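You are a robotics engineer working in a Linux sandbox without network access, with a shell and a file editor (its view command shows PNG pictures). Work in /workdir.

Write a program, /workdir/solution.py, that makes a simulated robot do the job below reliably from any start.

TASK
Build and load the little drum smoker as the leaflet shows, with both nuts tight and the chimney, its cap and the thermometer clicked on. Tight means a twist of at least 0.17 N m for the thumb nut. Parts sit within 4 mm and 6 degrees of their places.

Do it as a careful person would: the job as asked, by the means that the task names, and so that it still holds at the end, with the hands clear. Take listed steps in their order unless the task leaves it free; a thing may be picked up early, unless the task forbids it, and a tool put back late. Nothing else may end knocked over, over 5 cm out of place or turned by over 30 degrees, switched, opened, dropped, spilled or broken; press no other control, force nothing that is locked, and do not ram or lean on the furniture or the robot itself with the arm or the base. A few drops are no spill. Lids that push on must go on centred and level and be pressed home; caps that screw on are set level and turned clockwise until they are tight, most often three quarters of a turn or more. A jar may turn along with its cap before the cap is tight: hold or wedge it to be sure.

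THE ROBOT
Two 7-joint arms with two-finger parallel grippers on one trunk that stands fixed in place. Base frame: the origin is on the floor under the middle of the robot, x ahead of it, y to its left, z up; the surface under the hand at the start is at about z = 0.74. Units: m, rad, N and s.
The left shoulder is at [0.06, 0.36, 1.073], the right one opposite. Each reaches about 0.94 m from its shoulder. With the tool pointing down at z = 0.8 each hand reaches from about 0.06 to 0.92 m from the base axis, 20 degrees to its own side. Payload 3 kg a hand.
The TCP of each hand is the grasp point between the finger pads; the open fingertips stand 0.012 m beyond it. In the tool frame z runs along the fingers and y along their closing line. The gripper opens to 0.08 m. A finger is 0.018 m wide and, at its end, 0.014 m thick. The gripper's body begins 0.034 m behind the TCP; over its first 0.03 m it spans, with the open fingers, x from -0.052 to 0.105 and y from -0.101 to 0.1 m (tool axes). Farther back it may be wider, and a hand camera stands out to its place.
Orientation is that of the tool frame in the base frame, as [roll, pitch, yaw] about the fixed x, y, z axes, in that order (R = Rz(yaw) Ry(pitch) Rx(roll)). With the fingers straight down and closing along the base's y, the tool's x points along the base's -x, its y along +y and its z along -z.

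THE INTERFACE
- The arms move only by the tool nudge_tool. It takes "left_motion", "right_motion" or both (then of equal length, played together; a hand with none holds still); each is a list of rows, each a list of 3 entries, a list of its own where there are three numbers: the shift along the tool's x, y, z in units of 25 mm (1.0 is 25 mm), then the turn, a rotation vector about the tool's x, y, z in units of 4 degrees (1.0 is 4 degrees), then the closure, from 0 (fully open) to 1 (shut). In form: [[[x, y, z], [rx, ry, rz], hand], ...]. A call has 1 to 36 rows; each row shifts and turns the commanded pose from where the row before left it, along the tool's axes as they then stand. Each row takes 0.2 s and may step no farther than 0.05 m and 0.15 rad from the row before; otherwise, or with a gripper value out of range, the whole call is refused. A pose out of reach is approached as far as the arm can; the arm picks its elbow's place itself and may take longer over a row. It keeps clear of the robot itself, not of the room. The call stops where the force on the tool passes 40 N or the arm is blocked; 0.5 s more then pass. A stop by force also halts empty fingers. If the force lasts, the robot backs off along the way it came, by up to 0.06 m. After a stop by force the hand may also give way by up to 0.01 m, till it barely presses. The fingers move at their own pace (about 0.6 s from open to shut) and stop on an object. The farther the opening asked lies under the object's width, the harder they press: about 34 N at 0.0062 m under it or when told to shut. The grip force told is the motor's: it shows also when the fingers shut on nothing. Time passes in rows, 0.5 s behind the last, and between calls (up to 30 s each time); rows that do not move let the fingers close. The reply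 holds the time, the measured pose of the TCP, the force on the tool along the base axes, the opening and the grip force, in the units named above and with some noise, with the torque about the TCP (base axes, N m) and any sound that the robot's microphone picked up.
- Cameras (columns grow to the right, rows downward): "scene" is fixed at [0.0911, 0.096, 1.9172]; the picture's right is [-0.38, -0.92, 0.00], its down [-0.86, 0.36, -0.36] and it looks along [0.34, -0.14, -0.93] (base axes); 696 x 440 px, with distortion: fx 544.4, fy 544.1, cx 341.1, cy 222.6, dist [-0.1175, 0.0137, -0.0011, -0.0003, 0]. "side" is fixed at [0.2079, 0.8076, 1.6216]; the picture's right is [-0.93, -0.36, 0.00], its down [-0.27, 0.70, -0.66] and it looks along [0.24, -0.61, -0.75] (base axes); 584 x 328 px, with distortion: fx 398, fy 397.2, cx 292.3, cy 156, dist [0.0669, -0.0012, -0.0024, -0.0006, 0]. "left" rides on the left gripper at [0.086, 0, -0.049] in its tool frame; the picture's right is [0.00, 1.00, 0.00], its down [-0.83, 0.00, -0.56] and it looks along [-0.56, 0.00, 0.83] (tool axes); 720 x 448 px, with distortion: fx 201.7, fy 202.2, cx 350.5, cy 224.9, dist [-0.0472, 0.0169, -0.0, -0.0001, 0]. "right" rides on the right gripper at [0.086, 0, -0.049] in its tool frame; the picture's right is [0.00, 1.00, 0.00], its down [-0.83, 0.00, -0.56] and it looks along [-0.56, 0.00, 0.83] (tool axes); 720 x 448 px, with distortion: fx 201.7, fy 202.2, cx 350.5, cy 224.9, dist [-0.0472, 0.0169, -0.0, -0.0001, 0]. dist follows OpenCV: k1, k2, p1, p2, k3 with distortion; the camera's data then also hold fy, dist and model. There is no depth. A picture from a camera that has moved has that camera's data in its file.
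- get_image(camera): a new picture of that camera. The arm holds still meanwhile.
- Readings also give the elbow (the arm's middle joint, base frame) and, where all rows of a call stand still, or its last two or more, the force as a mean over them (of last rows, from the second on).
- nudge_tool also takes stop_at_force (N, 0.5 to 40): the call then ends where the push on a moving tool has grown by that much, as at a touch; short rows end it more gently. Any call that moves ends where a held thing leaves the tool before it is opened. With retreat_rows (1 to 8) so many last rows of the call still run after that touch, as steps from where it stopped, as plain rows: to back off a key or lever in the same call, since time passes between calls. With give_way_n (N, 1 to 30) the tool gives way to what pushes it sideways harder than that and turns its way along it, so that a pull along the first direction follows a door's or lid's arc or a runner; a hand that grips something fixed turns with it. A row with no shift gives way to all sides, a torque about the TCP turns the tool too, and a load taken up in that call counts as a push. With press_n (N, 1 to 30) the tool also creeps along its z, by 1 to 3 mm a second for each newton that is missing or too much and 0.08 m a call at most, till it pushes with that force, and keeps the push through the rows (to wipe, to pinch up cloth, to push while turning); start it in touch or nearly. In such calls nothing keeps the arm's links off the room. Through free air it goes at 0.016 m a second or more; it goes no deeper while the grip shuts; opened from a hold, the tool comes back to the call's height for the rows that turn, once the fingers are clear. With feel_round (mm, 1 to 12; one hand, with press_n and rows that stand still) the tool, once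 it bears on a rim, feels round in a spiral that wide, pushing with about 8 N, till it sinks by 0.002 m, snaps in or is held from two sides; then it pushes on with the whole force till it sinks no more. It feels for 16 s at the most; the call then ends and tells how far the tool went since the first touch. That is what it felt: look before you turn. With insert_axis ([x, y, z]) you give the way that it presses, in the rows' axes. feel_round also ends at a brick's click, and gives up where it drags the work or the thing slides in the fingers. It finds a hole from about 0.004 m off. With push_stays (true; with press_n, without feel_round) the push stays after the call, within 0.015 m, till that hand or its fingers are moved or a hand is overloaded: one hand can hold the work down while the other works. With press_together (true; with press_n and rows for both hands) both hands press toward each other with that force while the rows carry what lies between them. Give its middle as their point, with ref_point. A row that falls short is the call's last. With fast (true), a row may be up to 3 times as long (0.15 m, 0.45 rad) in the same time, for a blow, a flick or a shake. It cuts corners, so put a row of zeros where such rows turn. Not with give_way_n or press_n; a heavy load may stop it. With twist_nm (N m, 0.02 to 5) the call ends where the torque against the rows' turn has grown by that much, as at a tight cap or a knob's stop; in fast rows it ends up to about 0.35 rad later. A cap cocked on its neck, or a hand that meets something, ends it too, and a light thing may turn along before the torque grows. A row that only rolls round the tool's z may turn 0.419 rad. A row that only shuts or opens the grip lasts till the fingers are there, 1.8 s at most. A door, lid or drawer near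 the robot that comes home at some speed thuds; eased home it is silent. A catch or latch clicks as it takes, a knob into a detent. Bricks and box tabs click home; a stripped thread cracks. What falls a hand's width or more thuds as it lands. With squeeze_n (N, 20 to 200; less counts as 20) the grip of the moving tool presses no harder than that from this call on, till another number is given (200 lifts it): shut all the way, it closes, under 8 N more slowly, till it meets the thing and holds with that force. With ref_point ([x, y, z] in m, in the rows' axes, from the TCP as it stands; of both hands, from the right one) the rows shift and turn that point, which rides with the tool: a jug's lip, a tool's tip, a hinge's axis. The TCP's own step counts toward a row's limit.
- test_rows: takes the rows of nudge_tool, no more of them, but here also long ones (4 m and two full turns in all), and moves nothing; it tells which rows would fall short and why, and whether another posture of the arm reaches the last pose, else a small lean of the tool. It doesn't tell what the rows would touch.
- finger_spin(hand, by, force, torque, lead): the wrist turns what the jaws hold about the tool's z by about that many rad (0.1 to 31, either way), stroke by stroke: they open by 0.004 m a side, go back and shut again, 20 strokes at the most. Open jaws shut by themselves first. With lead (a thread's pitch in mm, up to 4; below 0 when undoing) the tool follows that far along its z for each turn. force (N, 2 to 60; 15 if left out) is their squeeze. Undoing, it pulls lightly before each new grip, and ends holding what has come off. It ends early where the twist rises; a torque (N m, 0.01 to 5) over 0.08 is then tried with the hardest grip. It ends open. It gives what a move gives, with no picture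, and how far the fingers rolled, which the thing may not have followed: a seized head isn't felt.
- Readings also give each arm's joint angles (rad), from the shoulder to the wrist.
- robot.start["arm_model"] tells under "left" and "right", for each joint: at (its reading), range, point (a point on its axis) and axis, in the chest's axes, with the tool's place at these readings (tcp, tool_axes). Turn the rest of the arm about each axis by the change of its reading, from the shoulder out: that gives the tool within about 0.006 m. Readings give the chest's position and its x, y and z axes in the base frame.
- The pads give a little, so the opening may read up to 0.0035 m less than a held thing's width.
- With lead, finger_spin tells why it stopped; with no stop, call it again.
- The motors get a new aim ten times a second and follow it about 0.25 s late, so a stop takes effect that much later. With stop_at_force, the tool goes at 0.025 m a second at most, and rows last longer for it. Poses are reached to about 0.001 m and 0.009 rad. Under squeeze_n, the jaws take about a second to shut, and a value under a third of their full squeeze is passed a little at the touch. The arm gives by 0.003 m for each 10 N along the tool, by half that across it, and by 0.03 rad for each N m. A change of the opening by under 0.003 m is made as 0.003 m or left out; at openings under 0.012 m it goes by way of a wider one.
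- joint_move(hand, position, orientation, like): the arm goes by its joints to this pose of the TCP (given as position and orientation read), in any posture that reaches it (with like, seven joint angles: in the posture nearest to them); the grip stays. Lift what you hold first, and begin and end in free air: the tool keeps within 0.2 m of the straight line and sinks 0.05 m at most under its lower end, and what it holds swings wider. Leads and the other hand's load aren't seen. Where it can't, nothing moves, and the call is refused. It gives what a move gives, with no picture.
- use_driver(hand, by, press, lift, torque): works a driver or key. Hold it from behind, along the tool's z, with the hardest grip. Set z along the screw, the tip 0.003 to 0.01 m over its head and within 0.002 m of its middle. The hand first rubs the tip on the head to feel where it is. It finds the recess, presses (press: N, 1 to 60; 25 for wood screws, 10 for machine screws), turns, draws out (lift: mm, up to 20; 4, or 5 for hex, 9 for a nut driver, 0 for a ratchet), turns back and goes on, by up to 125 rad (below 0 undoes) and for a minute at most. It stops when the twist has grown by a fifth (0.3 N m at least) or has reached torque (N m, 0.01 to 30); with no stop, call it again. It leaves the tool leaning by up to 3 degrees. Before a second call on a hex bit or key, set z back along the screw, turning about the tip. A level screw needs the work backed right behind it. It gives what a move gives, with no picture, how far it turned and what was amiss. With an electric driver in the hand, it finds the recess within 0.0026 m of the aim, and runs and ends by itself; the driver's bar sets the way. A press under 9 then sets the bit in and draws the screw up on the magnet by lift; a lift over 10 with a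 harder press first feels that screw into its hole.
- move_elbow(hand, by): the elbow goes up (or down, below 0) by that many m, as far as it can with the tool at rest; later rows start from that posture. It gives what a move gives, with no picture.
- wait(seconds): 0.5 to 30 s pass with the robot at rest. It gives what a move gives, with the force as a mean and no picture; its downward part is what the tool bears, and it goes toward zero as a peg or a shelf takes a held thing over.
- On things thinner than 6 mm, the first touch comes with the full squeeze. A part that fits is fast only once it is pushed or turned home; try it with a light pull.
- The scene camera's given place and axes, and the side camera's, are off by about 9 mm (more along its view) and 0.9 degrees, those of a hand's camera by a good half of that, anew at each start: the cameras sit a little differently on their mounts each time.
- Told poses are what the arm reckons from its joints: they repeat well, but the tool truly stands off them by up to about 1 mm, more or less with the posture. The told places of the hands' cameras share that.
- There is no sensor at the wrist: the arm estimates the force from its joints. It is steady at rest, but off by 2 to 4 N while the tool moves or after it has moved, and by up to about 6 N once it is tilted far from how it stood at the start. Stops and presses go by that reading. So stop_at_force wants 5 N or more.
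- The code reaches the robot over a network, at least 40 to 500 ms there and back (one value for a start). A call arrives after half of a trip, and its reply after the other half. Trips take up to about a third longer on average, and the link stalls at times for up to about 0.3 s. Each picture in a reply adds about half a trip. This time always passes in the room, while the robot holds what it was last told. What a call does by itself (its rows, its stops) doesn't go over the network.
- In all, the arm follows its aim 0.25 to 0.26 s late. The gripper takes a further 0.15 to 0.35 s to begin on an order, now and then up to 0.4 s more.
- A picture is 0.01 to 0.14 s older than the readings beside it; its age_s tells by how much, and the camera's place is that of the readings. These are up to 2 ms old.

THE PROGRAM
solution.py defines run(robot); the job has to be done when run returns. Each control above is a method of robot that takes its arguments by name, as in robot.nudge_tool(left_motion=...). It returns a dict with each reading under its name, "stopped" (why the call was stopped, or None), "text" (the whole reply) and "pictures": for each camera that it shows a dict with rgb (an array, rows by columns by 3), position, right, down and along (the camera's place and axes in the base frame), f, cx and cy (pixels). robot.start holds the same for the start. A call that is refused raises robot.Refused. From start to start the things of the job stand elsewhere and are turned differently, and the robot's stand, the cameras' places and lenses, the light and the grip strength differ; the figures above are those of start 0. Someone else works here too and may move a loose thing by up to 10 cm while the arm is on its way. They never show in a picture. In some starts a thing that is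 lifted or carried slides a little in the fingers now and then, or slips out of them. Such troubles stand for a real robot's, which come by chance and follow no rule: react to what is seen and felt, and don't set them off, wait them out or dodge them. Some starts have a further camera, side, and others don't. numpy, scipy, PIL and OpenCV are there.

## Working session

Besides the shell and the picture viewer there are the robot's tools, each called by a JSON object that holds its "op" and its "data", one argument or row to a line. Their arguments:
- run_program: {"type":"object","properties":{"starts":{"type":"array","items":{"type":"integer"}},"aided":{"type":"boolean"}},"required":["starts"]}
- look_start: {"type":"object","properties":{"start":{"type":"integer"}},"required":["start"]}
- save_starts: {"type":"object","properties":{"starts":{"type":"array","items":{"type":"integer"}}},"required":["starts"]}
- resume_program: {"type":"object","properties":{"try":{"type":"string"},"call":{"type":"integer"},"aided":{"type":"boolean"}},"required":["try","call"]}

Start 0 reads:
clock: 0.0
left_position: [0.6388, 0.2589, 1.082]
left_orientation: [3.141, 0.0, -3.142]
left_wrist_force: [0.0, 0.0, 0.0]
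left_torque: [0.0, 0.0, 0.0]
left_finger_gap: 0.08
left_finger_force: 0.0
left_joint angles: [0.106, 0.112, 0.07, 1.899, -0.009, 1.131, 0.18]
left_elbow: [0.175, 0.3421, 1.378]
right_position: [0.5353, -0.2464, 1.1118]
right_orientation: [3.14, 0.0, -3.138]
right_wrist_force: [0.0, 0.0, 0.0]
right_torque: [0.0, 0.0, 0.0]
right_finger_gap: 0.08
right_finger_force: 0.0
right_joint angles: [0.106, -0.208, 0.12, 2.194, 0.028, 1.152, 0.209]
right_elbow: [0.074, -0.3491, 1.399]
chest position: [-0.0, -0.0, 1.0731]
chest axes: [[1.0, 0.0004, 0.0], [-0.0004, 1.0, 0.0], [0.0, 0.0, 1.0]]
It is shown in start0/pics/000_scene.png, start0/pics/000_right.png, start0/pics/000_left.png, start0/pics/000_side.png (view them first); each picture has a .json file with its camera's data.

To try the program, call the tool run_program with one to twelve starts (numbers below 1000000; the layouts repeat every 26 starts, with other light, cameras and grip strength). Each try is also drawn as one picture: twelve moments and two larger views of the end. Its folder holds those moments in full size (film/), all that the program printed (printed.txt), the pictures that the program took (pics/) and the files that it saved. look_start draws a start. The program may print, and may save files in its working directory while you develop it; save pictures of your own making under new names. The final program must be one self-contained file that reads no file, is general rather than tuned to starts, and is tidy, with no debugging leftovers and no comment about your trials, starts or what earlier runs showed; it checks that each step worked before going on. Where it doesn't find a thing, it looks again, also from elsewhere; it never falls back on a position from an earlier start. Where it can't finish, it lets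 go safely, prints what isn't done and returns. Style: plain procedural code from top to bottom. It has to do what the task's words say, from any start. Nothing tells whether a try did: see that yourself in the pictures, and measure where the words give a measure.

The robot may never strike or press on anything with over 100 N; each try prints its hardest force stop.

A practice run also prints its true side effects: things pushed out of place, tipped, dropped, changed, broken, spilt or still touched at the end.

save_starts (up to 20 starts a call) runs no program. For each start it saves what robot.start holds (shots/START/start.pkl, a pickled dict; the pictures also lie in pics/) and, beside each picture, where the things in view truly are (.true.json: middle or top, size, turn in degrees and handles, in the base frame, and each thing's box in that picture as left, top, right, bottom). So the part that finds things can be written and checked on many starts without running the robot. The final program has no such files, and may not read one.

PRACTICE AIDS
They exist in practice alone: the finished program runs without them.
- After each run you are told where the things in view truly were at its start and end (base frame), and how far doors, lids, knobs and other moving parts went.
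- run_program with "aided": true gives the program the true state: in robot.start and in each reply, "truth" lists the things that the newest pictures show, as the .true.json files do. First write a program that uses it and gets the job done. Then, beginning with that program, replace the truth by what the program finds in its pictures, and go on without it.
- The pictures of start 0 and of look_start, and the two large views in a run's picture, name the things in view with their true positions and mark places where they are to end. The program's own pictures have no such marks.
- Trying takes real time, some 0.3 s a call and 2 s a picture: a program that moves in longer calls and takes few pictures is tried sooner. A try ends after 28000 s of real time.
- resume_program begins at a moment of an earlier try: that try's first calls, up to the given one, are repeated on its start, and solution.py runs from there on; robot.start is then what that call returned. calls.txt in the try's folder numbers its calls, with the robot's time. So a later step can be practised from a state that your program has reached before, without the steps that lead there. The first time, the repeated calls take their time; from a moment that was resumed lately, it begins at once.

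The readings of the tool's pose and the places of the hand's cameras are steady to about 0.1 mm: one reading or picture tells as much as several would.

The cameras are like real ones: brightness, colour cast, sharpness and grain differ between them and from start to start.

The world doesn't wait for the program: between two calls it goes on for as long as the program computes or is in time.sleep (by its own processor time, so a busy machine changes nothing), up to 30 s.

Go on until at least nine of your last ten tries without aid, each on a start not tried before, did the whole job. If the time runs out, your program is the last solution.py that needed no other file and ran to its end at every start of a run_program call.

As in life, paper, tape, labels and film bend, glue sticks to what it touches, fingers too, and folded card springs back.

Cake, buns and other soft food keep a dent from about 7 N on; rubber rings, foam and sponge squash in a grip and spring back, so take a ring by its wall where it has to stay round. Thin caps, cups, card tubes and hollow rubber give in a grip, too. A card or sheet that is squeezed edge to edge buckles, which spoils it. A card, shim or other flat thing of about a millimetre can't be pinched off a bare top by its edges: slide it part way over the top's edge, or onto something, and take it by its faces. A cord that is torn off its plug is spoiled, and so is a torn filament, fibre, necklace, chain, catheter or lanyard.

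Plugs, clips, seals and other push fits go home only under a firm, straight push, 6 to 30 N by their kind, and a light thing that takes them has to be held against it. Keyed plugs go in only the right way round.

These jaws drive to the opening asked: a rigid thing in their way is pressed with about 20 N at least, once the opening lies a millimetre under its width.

```bash
cd /workdir; ls -laR . | head -60; cat start0/pics/*.json; nproc; free -g; python3 -c "import cv2, scipy, numpy; print(cv2.__version__, scipy.__version__, numpy.__version__)"; pip list 2>/dev/null
```

```text
.:
total 16
drwxr-xr-x  4 agent agent 4096 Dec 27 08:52 .
drwxr-xr-x 22 root  root  4096 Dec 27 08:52 ..
drwxr-xr-x  2 agent agent 4096 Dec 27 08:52 pics
drwxr-xr-x  3 agent agent 4096 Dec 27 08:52 start0

./pics:
total 8
drwxr-xr-x 2 agent agent 4096 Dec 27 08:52 .
drwxr-xr-x 4 agent agent 4096 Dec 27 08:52 ..

./start0:
total 12
drwxr-xr-x 3 agent agent 4096 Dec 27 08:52 .
drwxr-xr-x 4 agent agent 4096 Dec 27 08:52 ..
drwxr-xr-x 2 agent agent 4096 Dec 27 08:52 pics

./start0/pics:
total 1632
drwxr-xr-x 2 agent agent   4096 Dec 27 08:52 .
drwxr-xr-x 3 agent agent   4096 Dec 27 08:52 ..
-rw-r--r-- 1 agent agent    271 Jan  1  1970 000_left.json
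-rw-r--r-- 1 agent agent 464232 Jan  1  1970 000_left.png
-rw-r--r-- 1 agent agent    270 Jan  1  1970 000_right.json
-rw-r--r-- 1 agent agent 397593 Jan  1  1970 000_right.png
-rw-r--r-- 1 agent agent    275 Jan  1  1970 000_scene.json
-rw-r--r-- 1 agent agent 497062 Jan  1  1970 000_scene.png
-rw-r--r-- 1 agent agent    277 Jan  1  1970 000_side.json
-rw-r--r-- 1 agent agent 275880 Jan  1  1970 000_side.png
{"position": [0.5518, 0.259, 1.1306], "right": [0.0004, 1.0, -0.0002], "down": [0.8272, -0.0002, 0.562], "along": [0.562, -0.0004, -0.8272], "f": 201.7, "cx": 350.5, "cy": 224.9, "fy": 202.2, "dist": [-0.0472, 0.0169, -0.0, -0.0001, 0], "model": "radial", "age_s": 0.074}{"position": [0.4488, -0.247, 1.1605], "right": [-0.0023, 1.0, 0.0011], "down": [0.8269, 0.0012, 0.5623], "along": [0.5624, 0.0022, -0.8269], "f": 201.7, "cx": 350.5, "cy": 224.9, "fy": 202.2, "dist": [-0.0472, 0.0169, -0.0, -0.0001, 0], "model": "radial", "age_s": 0.1}{"position": [0.0911, 0.096, 1.9172], "right": [-0.3839, -0.9234, 0.0], "down": [-0.86, 0.3575, -0.364], "along": [0.3361, -0.1397, -0.9314], "f": 544.4, "cx": 341.1, "cy": 222.6, "fy": 544.1, "dist": [-0.1175, 0.0137, -0.0011, -0.0003, 0], "model": "radial", "age_s": 0.081}{"position": [0.2079, 0.8076, 1.6216], "right": [-0.9328, -0.3605, 0.0], "down": [-0.2721, 0.704, -0.656], "along": [0.2365, -0.6119, -0.7547], "f": 398.0, "cx": 292.3, "cy": 156.0, "fy": 397.2, "dist": [0.0669, -0.0012, -0.0024, -0.0006, 0], "model": "radial", "age_s": 0.074}2
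               total        used        free      shared  buff/cache   available
Mem:               3           0           3           0           0           3
Swap:              0           0           0
4.12.0 1.16.1 2.3.5
```

View /workdir/start0/pics/000_scene.png

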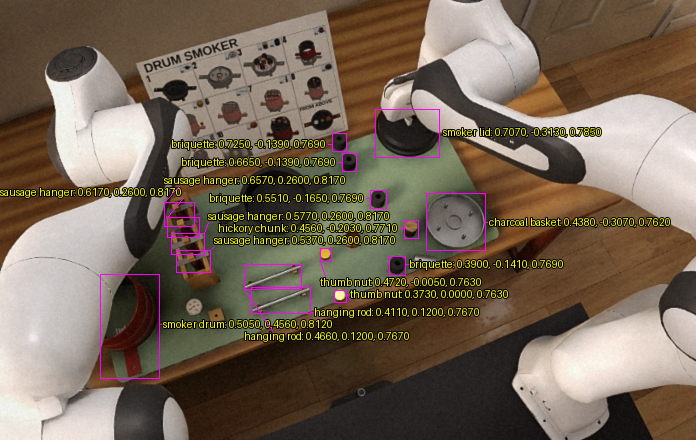

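View /workdir/start0/pics/000_right.png

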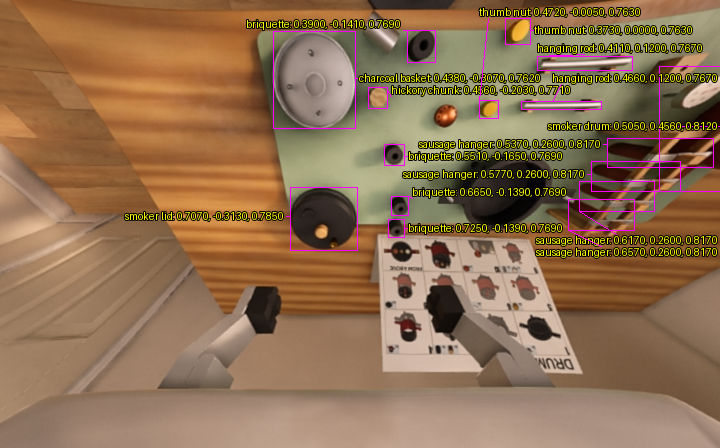

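View /workdir/start0/pics/000_left.png

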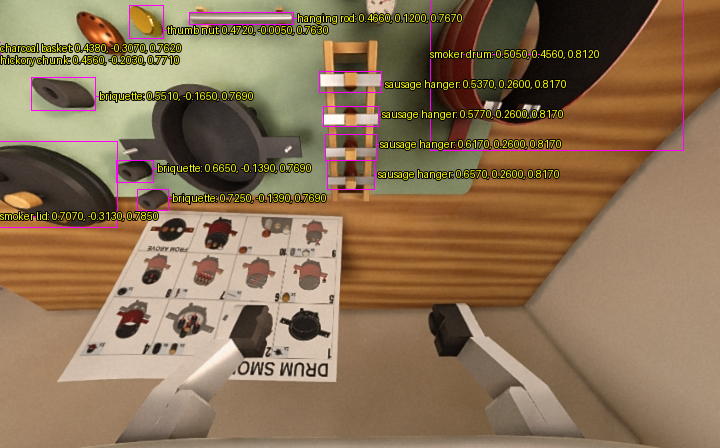

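View /workdir/start0/pics/000_side.png

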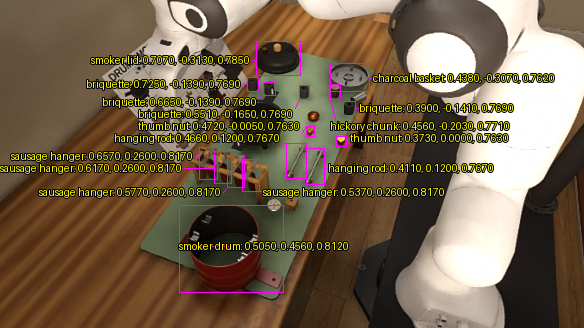

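{"op": "save_starts", "data": {
  "starts": [0,1,2,3,4,5,6,7,8,9,10,11,12,13,14,15,16,17,18,19]
}}

```text
shots/0: start.pkl, pics/000_scene.true.json, pics/000_right.true.json, pics/000_left.true.json, pics/000_side.true.json
shots/1: start.pkl, pics/000_scene.true.json, pics/000_right.true.json, pics/000_left.true.json, pics/000_side.true.json
shots/2: start.pkl, pics/000_scene.true.json, pics/000_right.true.json, pics/000_left.true.json, pics/000_side.true.json
shots/3: start.pkl, pics/000_scene.true.json, pics/000_right.true.json, pics/000_left.true.json, pics/000_side.true.json
shots/4: start.pkl, pics/000_scene.true.json, pics/000_right.true.json, pics/000_left.true.json, pics/000_side.true.json
shots/5: start.pkl, pics/000_scene.true.json, pics/000_right.true.json, pics/000_left.true.json, pics/000_side.true.json
shots/6: start.pkl, pics/000_scene.true.json, pics/000_right.true.json, pics/000_left.true.json, pics/000_side.true.json
shots/7: start.pkl, pics/000_scene.true.json, pics/000_right.true.json, pics/000_left.true.json, pics/000_side.true.json
shots/8: start.pkl, pics/000_scene.true.json, pics/000_right.true.json, pics/000_left.true.json, pics/000_side.true.json
shots/9: start.pkl, pics/000_scene.true.json, pics/000_right.true.json, pics/000_left.true.json, pics/000_side.true.json
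shots/10: start.pkl, pics/000_scene.true.json, pics/000_right.true.json, pics/000_left.true.json, pics/000_side.true.json
shots/11: start.pkl, pics/000_scene.true.json, pics/000_right.true.json, pics/000_left.true.json, pics/000_side.true.json
shots/12: start.pkl, pics/000_scene.true.json, pics/000_right.true.json, pics/000_left.true.json, pics/000_side.true.json
shots/13: start.pkl, pics/000_scene.true.json, pics/000_right.true.json, pics/000_left.true.json, pics/000_side.true.json
shots/14: start.pkl, pics/000_scene.true.json, pics/000_right.true.json, pics/000_left.true.json, pics/000_side.true.json
shots/15: start.pkl, pics/000_scene.true.json, pics/000_right.true.json, pics/000_left.true.json, pics/000_side.true.json
shots/16: start.pkl, pics/000_scene.true.json, pics/000_right.true.json, pics/000_left.true.json, pics/000_side.true.json
shots/17: start.pkl, pics/000_scene.true.json, pics/000_right.true.json, pics/000_left.true.json, pics/000_side.true.json
shots/18: start.pkl, pics/000_scene.true.json, pics/000_right.true.json, pics/000_left.true.json, pics/000_side.true.json
shots/19: start.pkl, pics/000_scene.true.json, pics/000_right.true.json, pics/000_left.true.json, pics/000_side.true.json
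```

{"op": "save_starts", "data": {
  "starts": [20,21,22,23,24,25]
}}

```text
shots/20: start.pkl, pics/000_scene.true.json, pics/000_right.true.json, pics/000_left.true.json, pics/000_side.true.json
shots/21: start.pkl, pics/000_scene.true.json, pics/000_right.true.json, pics/000_left.true.json, pics/000_side.true.json
shots/22: start.pkl, pics/000_scene.true.json, pics/000_right.true.json, pics/000_left.true.json, pics/000_side.true.json
shots/23: start.pkl, pics/000_scene.true.json, pics/000_right.true.json, pics/000_left.true.json, pics/000_side.true.json
shots/24: start.pkl, pics/000_scene.true.json, pics/000_right.true.json, pics/000_left.true.json, pics/000_side.true.json
shots/25: start.pkl, pics/000_scene.true.json, pics/000_right.true.json, pics/000_left.true.json, pics/000_side.true.json
```

```bash
cd /workdir; ls shots/0 shots/0/pics; cat shots/0/pics/000_scene.true.json; echo; python3 -c "
import pickle
d=pickle.load(open('shots/0/start.pkl','rb'))
for k,v in d.items():
    if k=='pictures':
        for c,p in v.items(): print(c,{a:(b if a!='rgb' else b.shape) for a,b in p.items()})
    else: print(k,repr(v))
"
```

```text
shots/0:
pics
start.pkl

shots/0/pics:
000_left.json
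000_left.png
000_left.true.json
000_right.json
000_right.png
000_right.true.json
000_scene.json
000_scene.png
000_scene.true.json
000_side.json
000_side.png
000_side.true.json
{"time_s": 0.0, "things": [{"name": "charcoal basket", "centre": [0.438, -0.307, 0.762], "size": [0.132, 0.132, 0.021], "yaw": 93.0, "tilt": 0, "foot_top_z": [0.752, 0.773], "box": [426, 193, 485, 250]}, {"name": "briquette", "centre": [0.725, -0.139, 0.769], "size": [0.031, 0.033, 0.034], "yaw": -84.0, "tilt": 0, "foot_top_z": [0.752, 0.786], "box": [332, 133, 346, 151]}, {"name": "briquette", "centre": [0.665, -0.139, 0.769], "size": [0.031, 0.033, 0.034], "yaw": -124.0, "tilt": 0, "foot_top_z": [0.752, 0.786], "box": [342, 153, 356, 171]}, {"name": "briquette", "centre": [0.551, -0.165, 0.769], "size": [0.031, 0.033, 0.034], "yaw": -143.0, "tilt": 0, "foot_top_z": [0.752, 0.786], "box": [370, 190, 386, 208]}, {"name": "briquette", "centre": [0.39, -0.141, 0.769], "size": [0.031, 0.033, 0.034], "yaw": -10.0, "tilt": 0, "foot_top_z": [0.752, 0.786], "box": [389, 256, 405, 275]}, {"name": "hickory chunk", "centre": [0.456, -0.203, 0.771], "size": [0.028, 0.027, 0.038], "yaw": -74.0, "tilt": 0, "foot_top_z": [0.752, 0.79], "box": [404, 220, 418, 238]}, {"name": "smoker drum", "centre": [0.505, 0.456, 0.812], "size": [0.264, 0.15, 0.12], "yaw": -4.0, "tilt": 0, "foot_top_z": [0.752, 0.872], "box": [100, 274, 159, 378]}, {"name": "hanging rod", "centre": [0.411, 0.12, 0.767], "size": [0.13, 0.01, 0.01], "yaw": -90.0, "tilt": 9, "foot_top_z": [0.761, 0.773], "box": [251, 287, 310, 313]}, {"name": "hanging rod", "centre": [0.466, 0.12, 0.767], "size": [0.13, 0.01, 0.01], "yaw": -90.0, "tilt": 9, "foot_top_z": [0.761, 0.773], "box": [244, 264, 301, 289]}, {"name": "sausage hanger", "centre": [0.537, 0.26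, 0.817], "size": [0.022, 0.068, 0.103], "yaw": 0.0, "tilt": 0, "foot_top_z": [0.766, 0.869], "box": [176, 250, 210, 272]}, {"name": "sausage hanger", "centre": [0.577, 0.26, 0.817], "size": [0.022, 0.068, 0.103], "yaw": 0.0, "tilt": 0, "foot_top_z": [0.766, 0.869], "box": [171, 233, 204, 254]}, {"name": "sausage hanger", "centre": [0.617, 0.26, 0.817], "size": [0.022, 0.068, 0.103], "yaw": 0.0, "tilt": 0, "foot_top_z": [0.766, 0.869], "box": [167, 217, 199, 237]}, {"name": "sausage hanger", "centre": [0.657, 0.26, 0.817], "size": [0.022, 0.068, 0.103], "yaw": 0.0, "tilt": 0, "foot_top_z": [0.766, 0.869], "box": [164, 202, 194, 226]}, {"name": "smoker lid", "centre": [0.707, -0.313, 0.785], "size": [0.159, 0.159, 0.066], "yaw": -146.0, "tilt": 0, "foot_top_z": [0.752, 0.818], "box": [375, 109, 439, 157]}, {"name": "thumb nut", "centre": [0.373, 0.0, 0.763], "size": [0.025, 0.025, 0.022], "yaw": 140.0, "tilt": 0, "foot_top_z": [0.752, 0.774], "box": [334, 290, 346, 302]}, {"name": "thumb nut", "centre": [0.472, -0.005, 0.763], "size": [0.025, 0.025, 0.022], "yaw": -90.0, "tilt": 0, "foot_top_z": [0.752, 0.774], "box": [320, 248, 331, 261]}]}
stopped None
text 'clock: 0.0\nleft_position: [0.6388, 0.2589, 1.082]\nleft_orientation: [3.141, 0.0, -3.142]\nleft_wrist_force: [0.0, 0.0, 0.0]\nleft_torque: [0.0, 0.0, 0.0]\nleft_finger_gap: 0.08\nleft_finger_force: 0.0\nleft_joint angles: [0.106, 0.112, 0.07, 1.899, -0.009, 1.131, 0.18]\nleft_elbow: [0.175, 0.3421, 1.378]\nright_position: [0.5353, -0.2464, 1.1118]\nright_orientation: [3.14, 0.0, -3.138]\nright_wrist_force: [0.0, 0.0, 0.0]\nright_torque: [0.0, 0.0, 0.0]\nright_finger_gap: 0.08\nright_finger_force: 0.0\nright_joint angles: [0.106, -0.208, 0.12, 2.194, 0.028, 1.152, 0.209]\nright_elbow: [0.074, -0.3491, 1.399]\nchest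 position: [-0.0, -0.0, 1.0731]\nchest axes: [[1.0, 0.0004, 0.0], [-0.0004, 1.0, 0.0], [0.0, 0.0, 1.0]]'
clock 0.0
left_position [0.6388, 0.2589, 1.082]
left_orientation [3.141, 0.0, -3.142]
left_wrist_force [0.0, 0.0, 0.0]
left_torque [0.0, 0.0, 0.0]
left_finger_gap 0.08
left_finger_force 0.0
left_joint angles [0.106, 0.112, 0.07, 1.899, -0.009, 1.131, 0.18]
left_elbow [0.175, 0.3421, 1.378]
right_position [0.5353, -0.2464, 1.1118]
right_orientation [3.14, 0.0, -3.138]
right_wrist_force [0.0, 0.0, 0.0]
right_torque [0.0, 0.0, 0.0]
right_finger_gap 0.08
right_finger_force 0.0
right_joint angles [0.106, -0.208, 0.12, 2.194, 0.028, 1.152, 0.209]
right_elbow [0.074, -0.3491, 1.399]
chest position [-0.0, -0.0, 1.0731]
chest axes [[1.0, 0.0004, 0.0], [-0.0004, 1.0, 0.0], [0.0, 0.0, 1.0]]
scene {'position': array([0.0911, 0.096 , 1.9172]), 'right': array([-0.3839, -0.9234,  0.    ]), 'down': array([-0.86  ,  0.3575, -0.364 ]), 'along': array([ 0.3361, -0.1397, -0.9314]), 'f': 544.4, 'cx': 341.1, 'cy': 222.6, 'fy': 544.1, 'dist': array([-0.1175,  0.0137, -0.0011, -0.0003,  0.    ]), 'model': 'radial', 'age_s': 0.081, 'rgb': (440, 696, 3)}
right {'position': array([ 0.4488, -0.247 ,  1.1605]), 'right': array([-0.0023,  1.    ,  0.0011]), 'down': array([0.8269, 0.0012, 0.5623]), 'along': array([ 0.5624,  0.0022, -0.8269]), 'f': 201.7, 'cx': 350.5, 'cy': 224.9, 'fy': 202.2, 'dist': array([-0.0472,  0.0169, -0.    , -0.0001,  0.    ]), 'model': 'radial', 'age_s': 0.1, 'rgb': (448, 720, 3)}
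left {'position': array([0.5518, 0.259 , 1.1306]), 'right': array([ 4.e-04,  1.e+00, -2.e-04]), 'down': array([ 8.272e-01, -2.000e-04,  5.620e-01]), 'along': array([ 5.620e-01, -4.000e-04, -8.272e-01]), 'f': 201.7, 'cx': 350.5, 'cy': 224.9, 'fy': 202.2, 'dist': array([-0.0472,  0.0169, -0.    , -0.0001,  0.    ]), 'model': 'radial', 'age_s': 0.074, 'rgb': (448, 720, 3)}
side {'position': array([0.2079, 0.8076, 1.6216]), 'right': array([-0.9328, -0.3605,  0.    ]), 'down': array([-0.2721,  0.704 , -0.656 ]), 'along': array([ 0.2365, -0.6119, -0.7547]), 'f': 398.0, 'cx': 292.3, 'cy': 156.0, 'fy': 397.2, 'dist': array([ 0.0669, -0.0012, -0.0024, -0.0006,  0.    ]), 'model': 'radial', 'age_s': 0.074, 'rgb': (328, 584, 3)}
arm_model {'left': {'at': [0.10681, 0.11118, 0.06946, 1.89962, -0.00855, 1.13045, 0.17959], 'range': [[-2.86234, 2.86234], [-1.72788, 1.72788], [-2.86234, 2.86234], [0.10472, 3.03687], [-2.86234, 2.86234], [-0.57596, 3.12414], [-3.64774, 2.07694]], 'point': [[0.06, 0.36, 0.0], [0.06, 0.36, 0.0], [0.0949, 0.3563, 0.314], [0.1756, 0.3418, 0.3049], [0.5522, 0.2742, 0.2161], [0.5522, 0.2742, 0.2161], [0.6388, 0.2585, 0.1091]], 'axis': [[0.0, 0.0, -1.0], [0.1066, 0.9943, 0.0], [-0.1104, 0.0118, -0.9938], [0.1749, 0.9846, -0.0077], [-0.8903, 0.1615, 0.4258], [0.1785, 0.9839, 0.0], [-0.0005, 0.0001, 1.0]], 'slides': [False, False, False, False, False, False, False], 'tcp': [0.6389, 0.2585, 0.0091], 'tool_axes': [[-1.0, -0.0001, -0.0005], [-0.0001, 1.0, -0.0001], [0.0005, -0.0001, -1.0]]}, 'right': {'at': [0.10612, -0.20752, 0.12008, 2.19475, 0.02793, 1.15227, 0.20979], 'range': [[-2.86234, 2.86234], [-1.72788, 1.72788], [-2.86234, 2.86234], [0.10472, 3.03687], [-2.86234, 2.86234], [-0.57596, 3.12414], [-3.64774, 2.07694]], 'point': [[0.06, -0.36, 0.0], [0.06, -0.36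, 0.0], [-0.0048, -0.3669, 0.3092], [0.0739, -0.3486, 0.3261], [0.4492, -0.2652, 0.2457], [0.4492, -0.2652, 0.2457], [0.5353, -0.2466, 0.1388]], 'axis': [[0.0, 0.0, 1.0], [-0.106, 0.9944, 0.0], [-0.205, -0.0218, 0.9785], [-0.2218, 0.9748, -0.0247], [0.8934, 0.193, -0.4056], [-0.2108, 0.9775, 0.0009], [0.0007, 0.001, -1.0]], 'slides': [False, False, False, False, False, False, False], 'tcp': [0.5354, -0.2465, 0.0388], 'tool_axes': [[-1.0, -0.0026, -0.0007], [-0.0026, 1.0, 0.001], [0.0007, 0.001, -1.0]]}}
```

{"op": "look_start", "data": {
  "start": 1
}}

```text
clock: 0.0
left_position: [0.4218, 0.3048, 1.0447]
left_orientation: [-3.141, 0.0, -3.141]
left_wrist_force: [0.0, 0.0, 0.0]
left_torque: [0.0, 0.0, 0.0]
left_finger_gap: 0.0799
left_finger_force: 0.0
left_joint angles: [0.08, -0.538, 0.07, 2.669, 0.042, 1.011, 0.117]
left_elbow: [-0.031, 0.362, 1.3869]
right_position: [0.5945, -0.2063, 1.0236]
right_orientation: [-3.141, 0.0, -3.141]
right_wrist_force: [0.0, 0.0, 0.0]
right_torque: [0.0, 0.0, 0.0]
right_finger_gap: 0.0799
right_finger_force: 0.0
right_joint angles: [0.197, 0.073, 0.084, 2.105, -0.007, 0.962, 0.286]
right_elbow: [0.1619, -0.333, 1.382]
chest position: [-0.0001, 0.0, 1.073]
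chest axes: [[1.0, 0.0, 0.0], [0.0, 1.0, 0.0], [0.0, 0.0, 1.0]]
pictures: runs/003_start1/pics/000_scene.png, runs/003_start1/pics/000_right.png, runs/003_start1/pics/000_left.png, runs/003_start1/pics/000_side.png
```

```bash
cd /workdir; mkdir -p v; python3 -c "
from PIL import Image
for k in range(0,26,6):
    W=Image.new('RGB',(696*2,440*3))
    for i in range(6):
        if k+i<26:
            W.paste(Image.open(f'shots/{k+i}/pics/000_scene.png').resize((696,440)),((i%2)*696,(i//2)*440))
    W.save(f'v/scenes{k}.png')
import pickle
for s in range(26):
    d=pickle.load(open(f'shots/{s}/start.pkl','rb'))
    print(s,d['left_position'],d['right_position'],d['chest position'],[(c,p['rgb'].shape[:2],p['f']) for c,p in d['pictures'].items()], d['pictures']['scene']['position'])
"
```

```text
0 [0.6388, 0.2589, 1.082] [0.5353, -0.2464, 1.1118] [-0.0, -0.0, 1.0731] [('scene', (440, 696), 544.4), ('right', (448, 720), 201.7), ('left', (448, 720), 201.7), ('side', (328, 584), 398.0)] [0.0911 0.096  1.9172]
1 [0.4218, 0.3048, 1.0447] [0.5945, -0.2063, 1.0236] [-0.0001, 0.0, 1.073] [('scene', (440, 696), 415.7), ('right', (448, 720), 201.7), ('left', (448, 720), 201.7), ('side', (328, 584), 381.9)] [ 0.2589 -0.0112  1.964 ]
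2 [0.4557, 0.2408, 1.0657] [0.5425, -0.1845, 1.062] [-0.0, -0.0, 1.0729] [('scene', (440, 696), 456.0), ('right', (448, 720), 201.7), ('left', (448, 720), 201.7), ('side', (328, 584), 424.4)] [0.643  0.1395 1.9405]
3 [0.5424, 0.1624, 1.0433] [0.5067, -0.3596, 1.0659] [-0.0002, 0.0, 1.0731] [('scene', (440, 696), 448.4), ('right', (448, 720), 201.7), ('left', (448, 720), 201.7), ('side', (328, 584), 455.1)] [ 0.8677 -0.1675  1.9079]
4 [0.675, 0.1327, 1.0578] [0.4796, -0.3283, 1.104] [0.0001, -0.0001, 1.0731] [('scene', (440, 696), 544.4), ('right', (448, 720), 201.7), ('left', (448, 720), 201.7), ('side', (328, 584), 429.9)] [ 0.1022 -0.0074  1.9163]
5 [0.5986, 0.1712, 1.0936] [0.5882, -0.3759, 1.0665] [-0.0002, 0.0001, 1.0729] [('scene', (440, 696), 544.4), ('right', (448, 720), 201.7), ('left', (448, 720), 201.7), ('side', (328, 584), 386.0)] [ 0.0778 -0.0251  1.9355]
6 [0.4948, 0.2721, 1.0684] [0.4824, -0.2338, 1.1282] [-0.0, 0.0001, 1.0731] [('scene', (440, 696), 544.4), ('right', (448, 720), 201.7), ('left', (448, 720), 201.7), ('side', (328, 584), 448.7)] [ 0.2637 -0.0165  1.924 ]
7 [0.6494, 0.1358, 1.0316] [0.4447, -0.2969, 1.0653] [-0.0, 0.0, 1.0731] [('scene', (440, 696), 341.8), ('right', (448, 720), 201.7), ('left', (448, 720), 201.7), ('side', (328, 584), 319.5)] [-0.083  0.012  1.496]
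8 [0.6677, 0.1705, 1.0484] [0.4409, -0.3017, 1.0901] [0.0001, 0.0001, 1.073] [('scene', (440, 696), 544.4), ('right', (448, 720), 201.7), ('left', (448, 720), 201.7), ('side', (328, 584), 455.1)] [0.0996 0.0175 1.9212]
9 [0.5275, 0.2338, 1.0424] [0.5283, -0.2783, 1.0449] [0.0, 0.0, 1.073] [('scene', (440, 696), 519.7), ('right', (448, 720), 201.7), ('left', (448, 720), 201.7), ('side', (328, 584), 455.1)] [0.6923 0.1271 2.0001]
10 [0.6398, 0.141, 1.0631] [0.4519, -0.3329, 1.0268] [-0.0003, -0.0001, 1.073] [('scene', (440, 696), 473.4), ('right', (448, 720), 201.7), ('left', (448, 720), 201.7), ('side', (328, 584), 455.1)] [ 0.6842 -0.2608  2.2886]
11 [0.4398, 0.2889, 1.0699] [0.683, -0.0922, 1.121] [-0.0001, -0.0, 1.073] [('scene', (440, 696), 461.4), ('right', (448, 720), 201.7), ('left', (448, 720), 201.7), ('side', (328, 584), 455.1)] [0.5742 0.2864 1.9446]
12 [0.5161, 0.27, 1.0286] [0.6255, -0.1865, 1.0508] [-0.0, 0.0001, 1.073] [('scene', (440, 696), 544.4), ('right', (448, 720), 201.7), ('left', (448, 720), 201.7), ('side', (328, 584), 344.7)] [0.8417 0.1231 1.9129]
13 [0.621, 0.2003, 1.1154] [0.5358, -0.2433, 1.1117] [0.0001, -0.0, 1.073] [('scene', (440, 696), 465.1), ('right', (448, 720), 201.7), ('left', (448, 720), 201.7), ('side', (328, 584), 455.1)] [0.4229 0.3973 2.3028]
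14 [0.6484, 0.161, 1.0863] [0.4953, -0.3214, 1.1269] [0.0002, -0.0001, 1.0731] [('scene', (440, 696), 526.1), ('right', (448, 720), 201.7), ('left', (448, 720), 201.7), ('side', (328, 584), 373.7)] [0.8701 0.021  1.9231]
15 [0.43, 0.5585, 1.1207] [0.4574, -0.4112, 1.0861] [-0.0, -0.0002, 1.073] [('scene', (440, 696), 544.4), ('right', (448, 720), 201.7), ('left', (448, 720), 201.7), ('side', (328, 584), 455.1)] [0.3189 0.0596 1.9811]
16 [0.5726, 0.3414, 1.06] [0.5153, -0.1819, 1.0272] [-0.0001, 0.0, 1.0728] [('scene', (440, 696), 490.7), ('right', (448, 720), 201.7), ('left', (448, 720), 201.7), ('side', (328, 584), 328.8)] [0.2266 0.0548 1.9377]
17 [0.5185, 0.1548, 1.109] [0.5546, -0.3265, 1.0583] [0.0001, -0.0002, 1.073] [('scene', (440, 696), 531.2), ('right', (448, 720), 201.7), ('left', (448, 720), 201.7), ('side', (328, 584), 363.5)] [ 0.0523 -0.0625  1.8933]
18 [0.6597, 0.1925, 1.0544] [0.4991, -0.2295, 1.0624] [-0.0, 0.0001, 1.0729] [('scene', (440, 696), 368.7), ('right', (448, 720), 201.7), ('left', (448, 720), 201.7), ('side', (328, 584), 455.1)] [ 0.8002 -0.2653  1.942 ]
19 [0.605, 0.12, 1.101] [0.4665, -0.2744, 1.0809] [-0.0, -0.0, 1.0731] [('scene', (440, 696), 539.8), ('right', (448, 720), 201.7), ('left', (448, 720), 201.7), ('side', (328, 584), 455.1)] [ 0.0391 -0.1284  1.9314]
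20 [0.63, 0.2254, 1.0447] [0.5582, -0.2572, 1.0669] [0.0001, -0.0001, 1.073] [('scene', (440, 696), 544.4), ('right', (448, 720), 201.7), ('left', (448, 720), 201.7), ('side', (328, 584), 455.1)] [0.1053 0.0237 1.9463]
21 [0.5716, 0.2676, 1.1069] [0.6276, -0.2902, 1.0856] [-0.0, -0.0001, 1.073] [('scene', (440, 696), 544.4), ('right', (448, 720), 201.7), ('left', (448, 720), 201.7), ('side', (328, 584), 360.9)] [ 0.0662 -0.1069  1.926 ]
22 [0.6171, 0.1451, 1.0754] [0.5293, -0.3182, 1.071] [0.0, 0.0001, 1.0731] [('scene', (440, 696), 544.4), ('right', (448, 720), 201.7), ('left', (448, 720), 201.7), ('side', (328, 584), 446.4)] [0.2016 0.0066 1.9707]
23 [0.4574, 0.2508, 1.0593] [0.5139, -0.0901, 1.0929] [-0.0, 0.0001, 1.073] [('scene', (440, 696), 544.4), ('right', (448, 720), 201.7), ('left', (448, 720), 201.7), ('side', (328, 584), 391.6)] [0.0335 0.3682 2.2977]
24 [0.5158, 0.1586, 1.0761] [0.5609, -0.396, 1.0879] [-0.0001, -0.0001, 1.0732] [('scene', (440, 696), 375.2), ('right', (448, 720), 201.7), ('left', (448, 720), 201.7), ('side', (328, 584), 455.1)] [0.6258 0.1404 1.9557]
25 [0.4086, 0.0454, 1.0594] [0.3804, -0.3486, 1.0483] [-0.0, -0.0001, 1.073] [('scene', (440, 696), 376.2), ('right', (448, 720), 201.7), ('left', (448, 720), 201.7), ('side', (328, 584), 455.1)] [ 0.516  -0.415   1.9014]
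```

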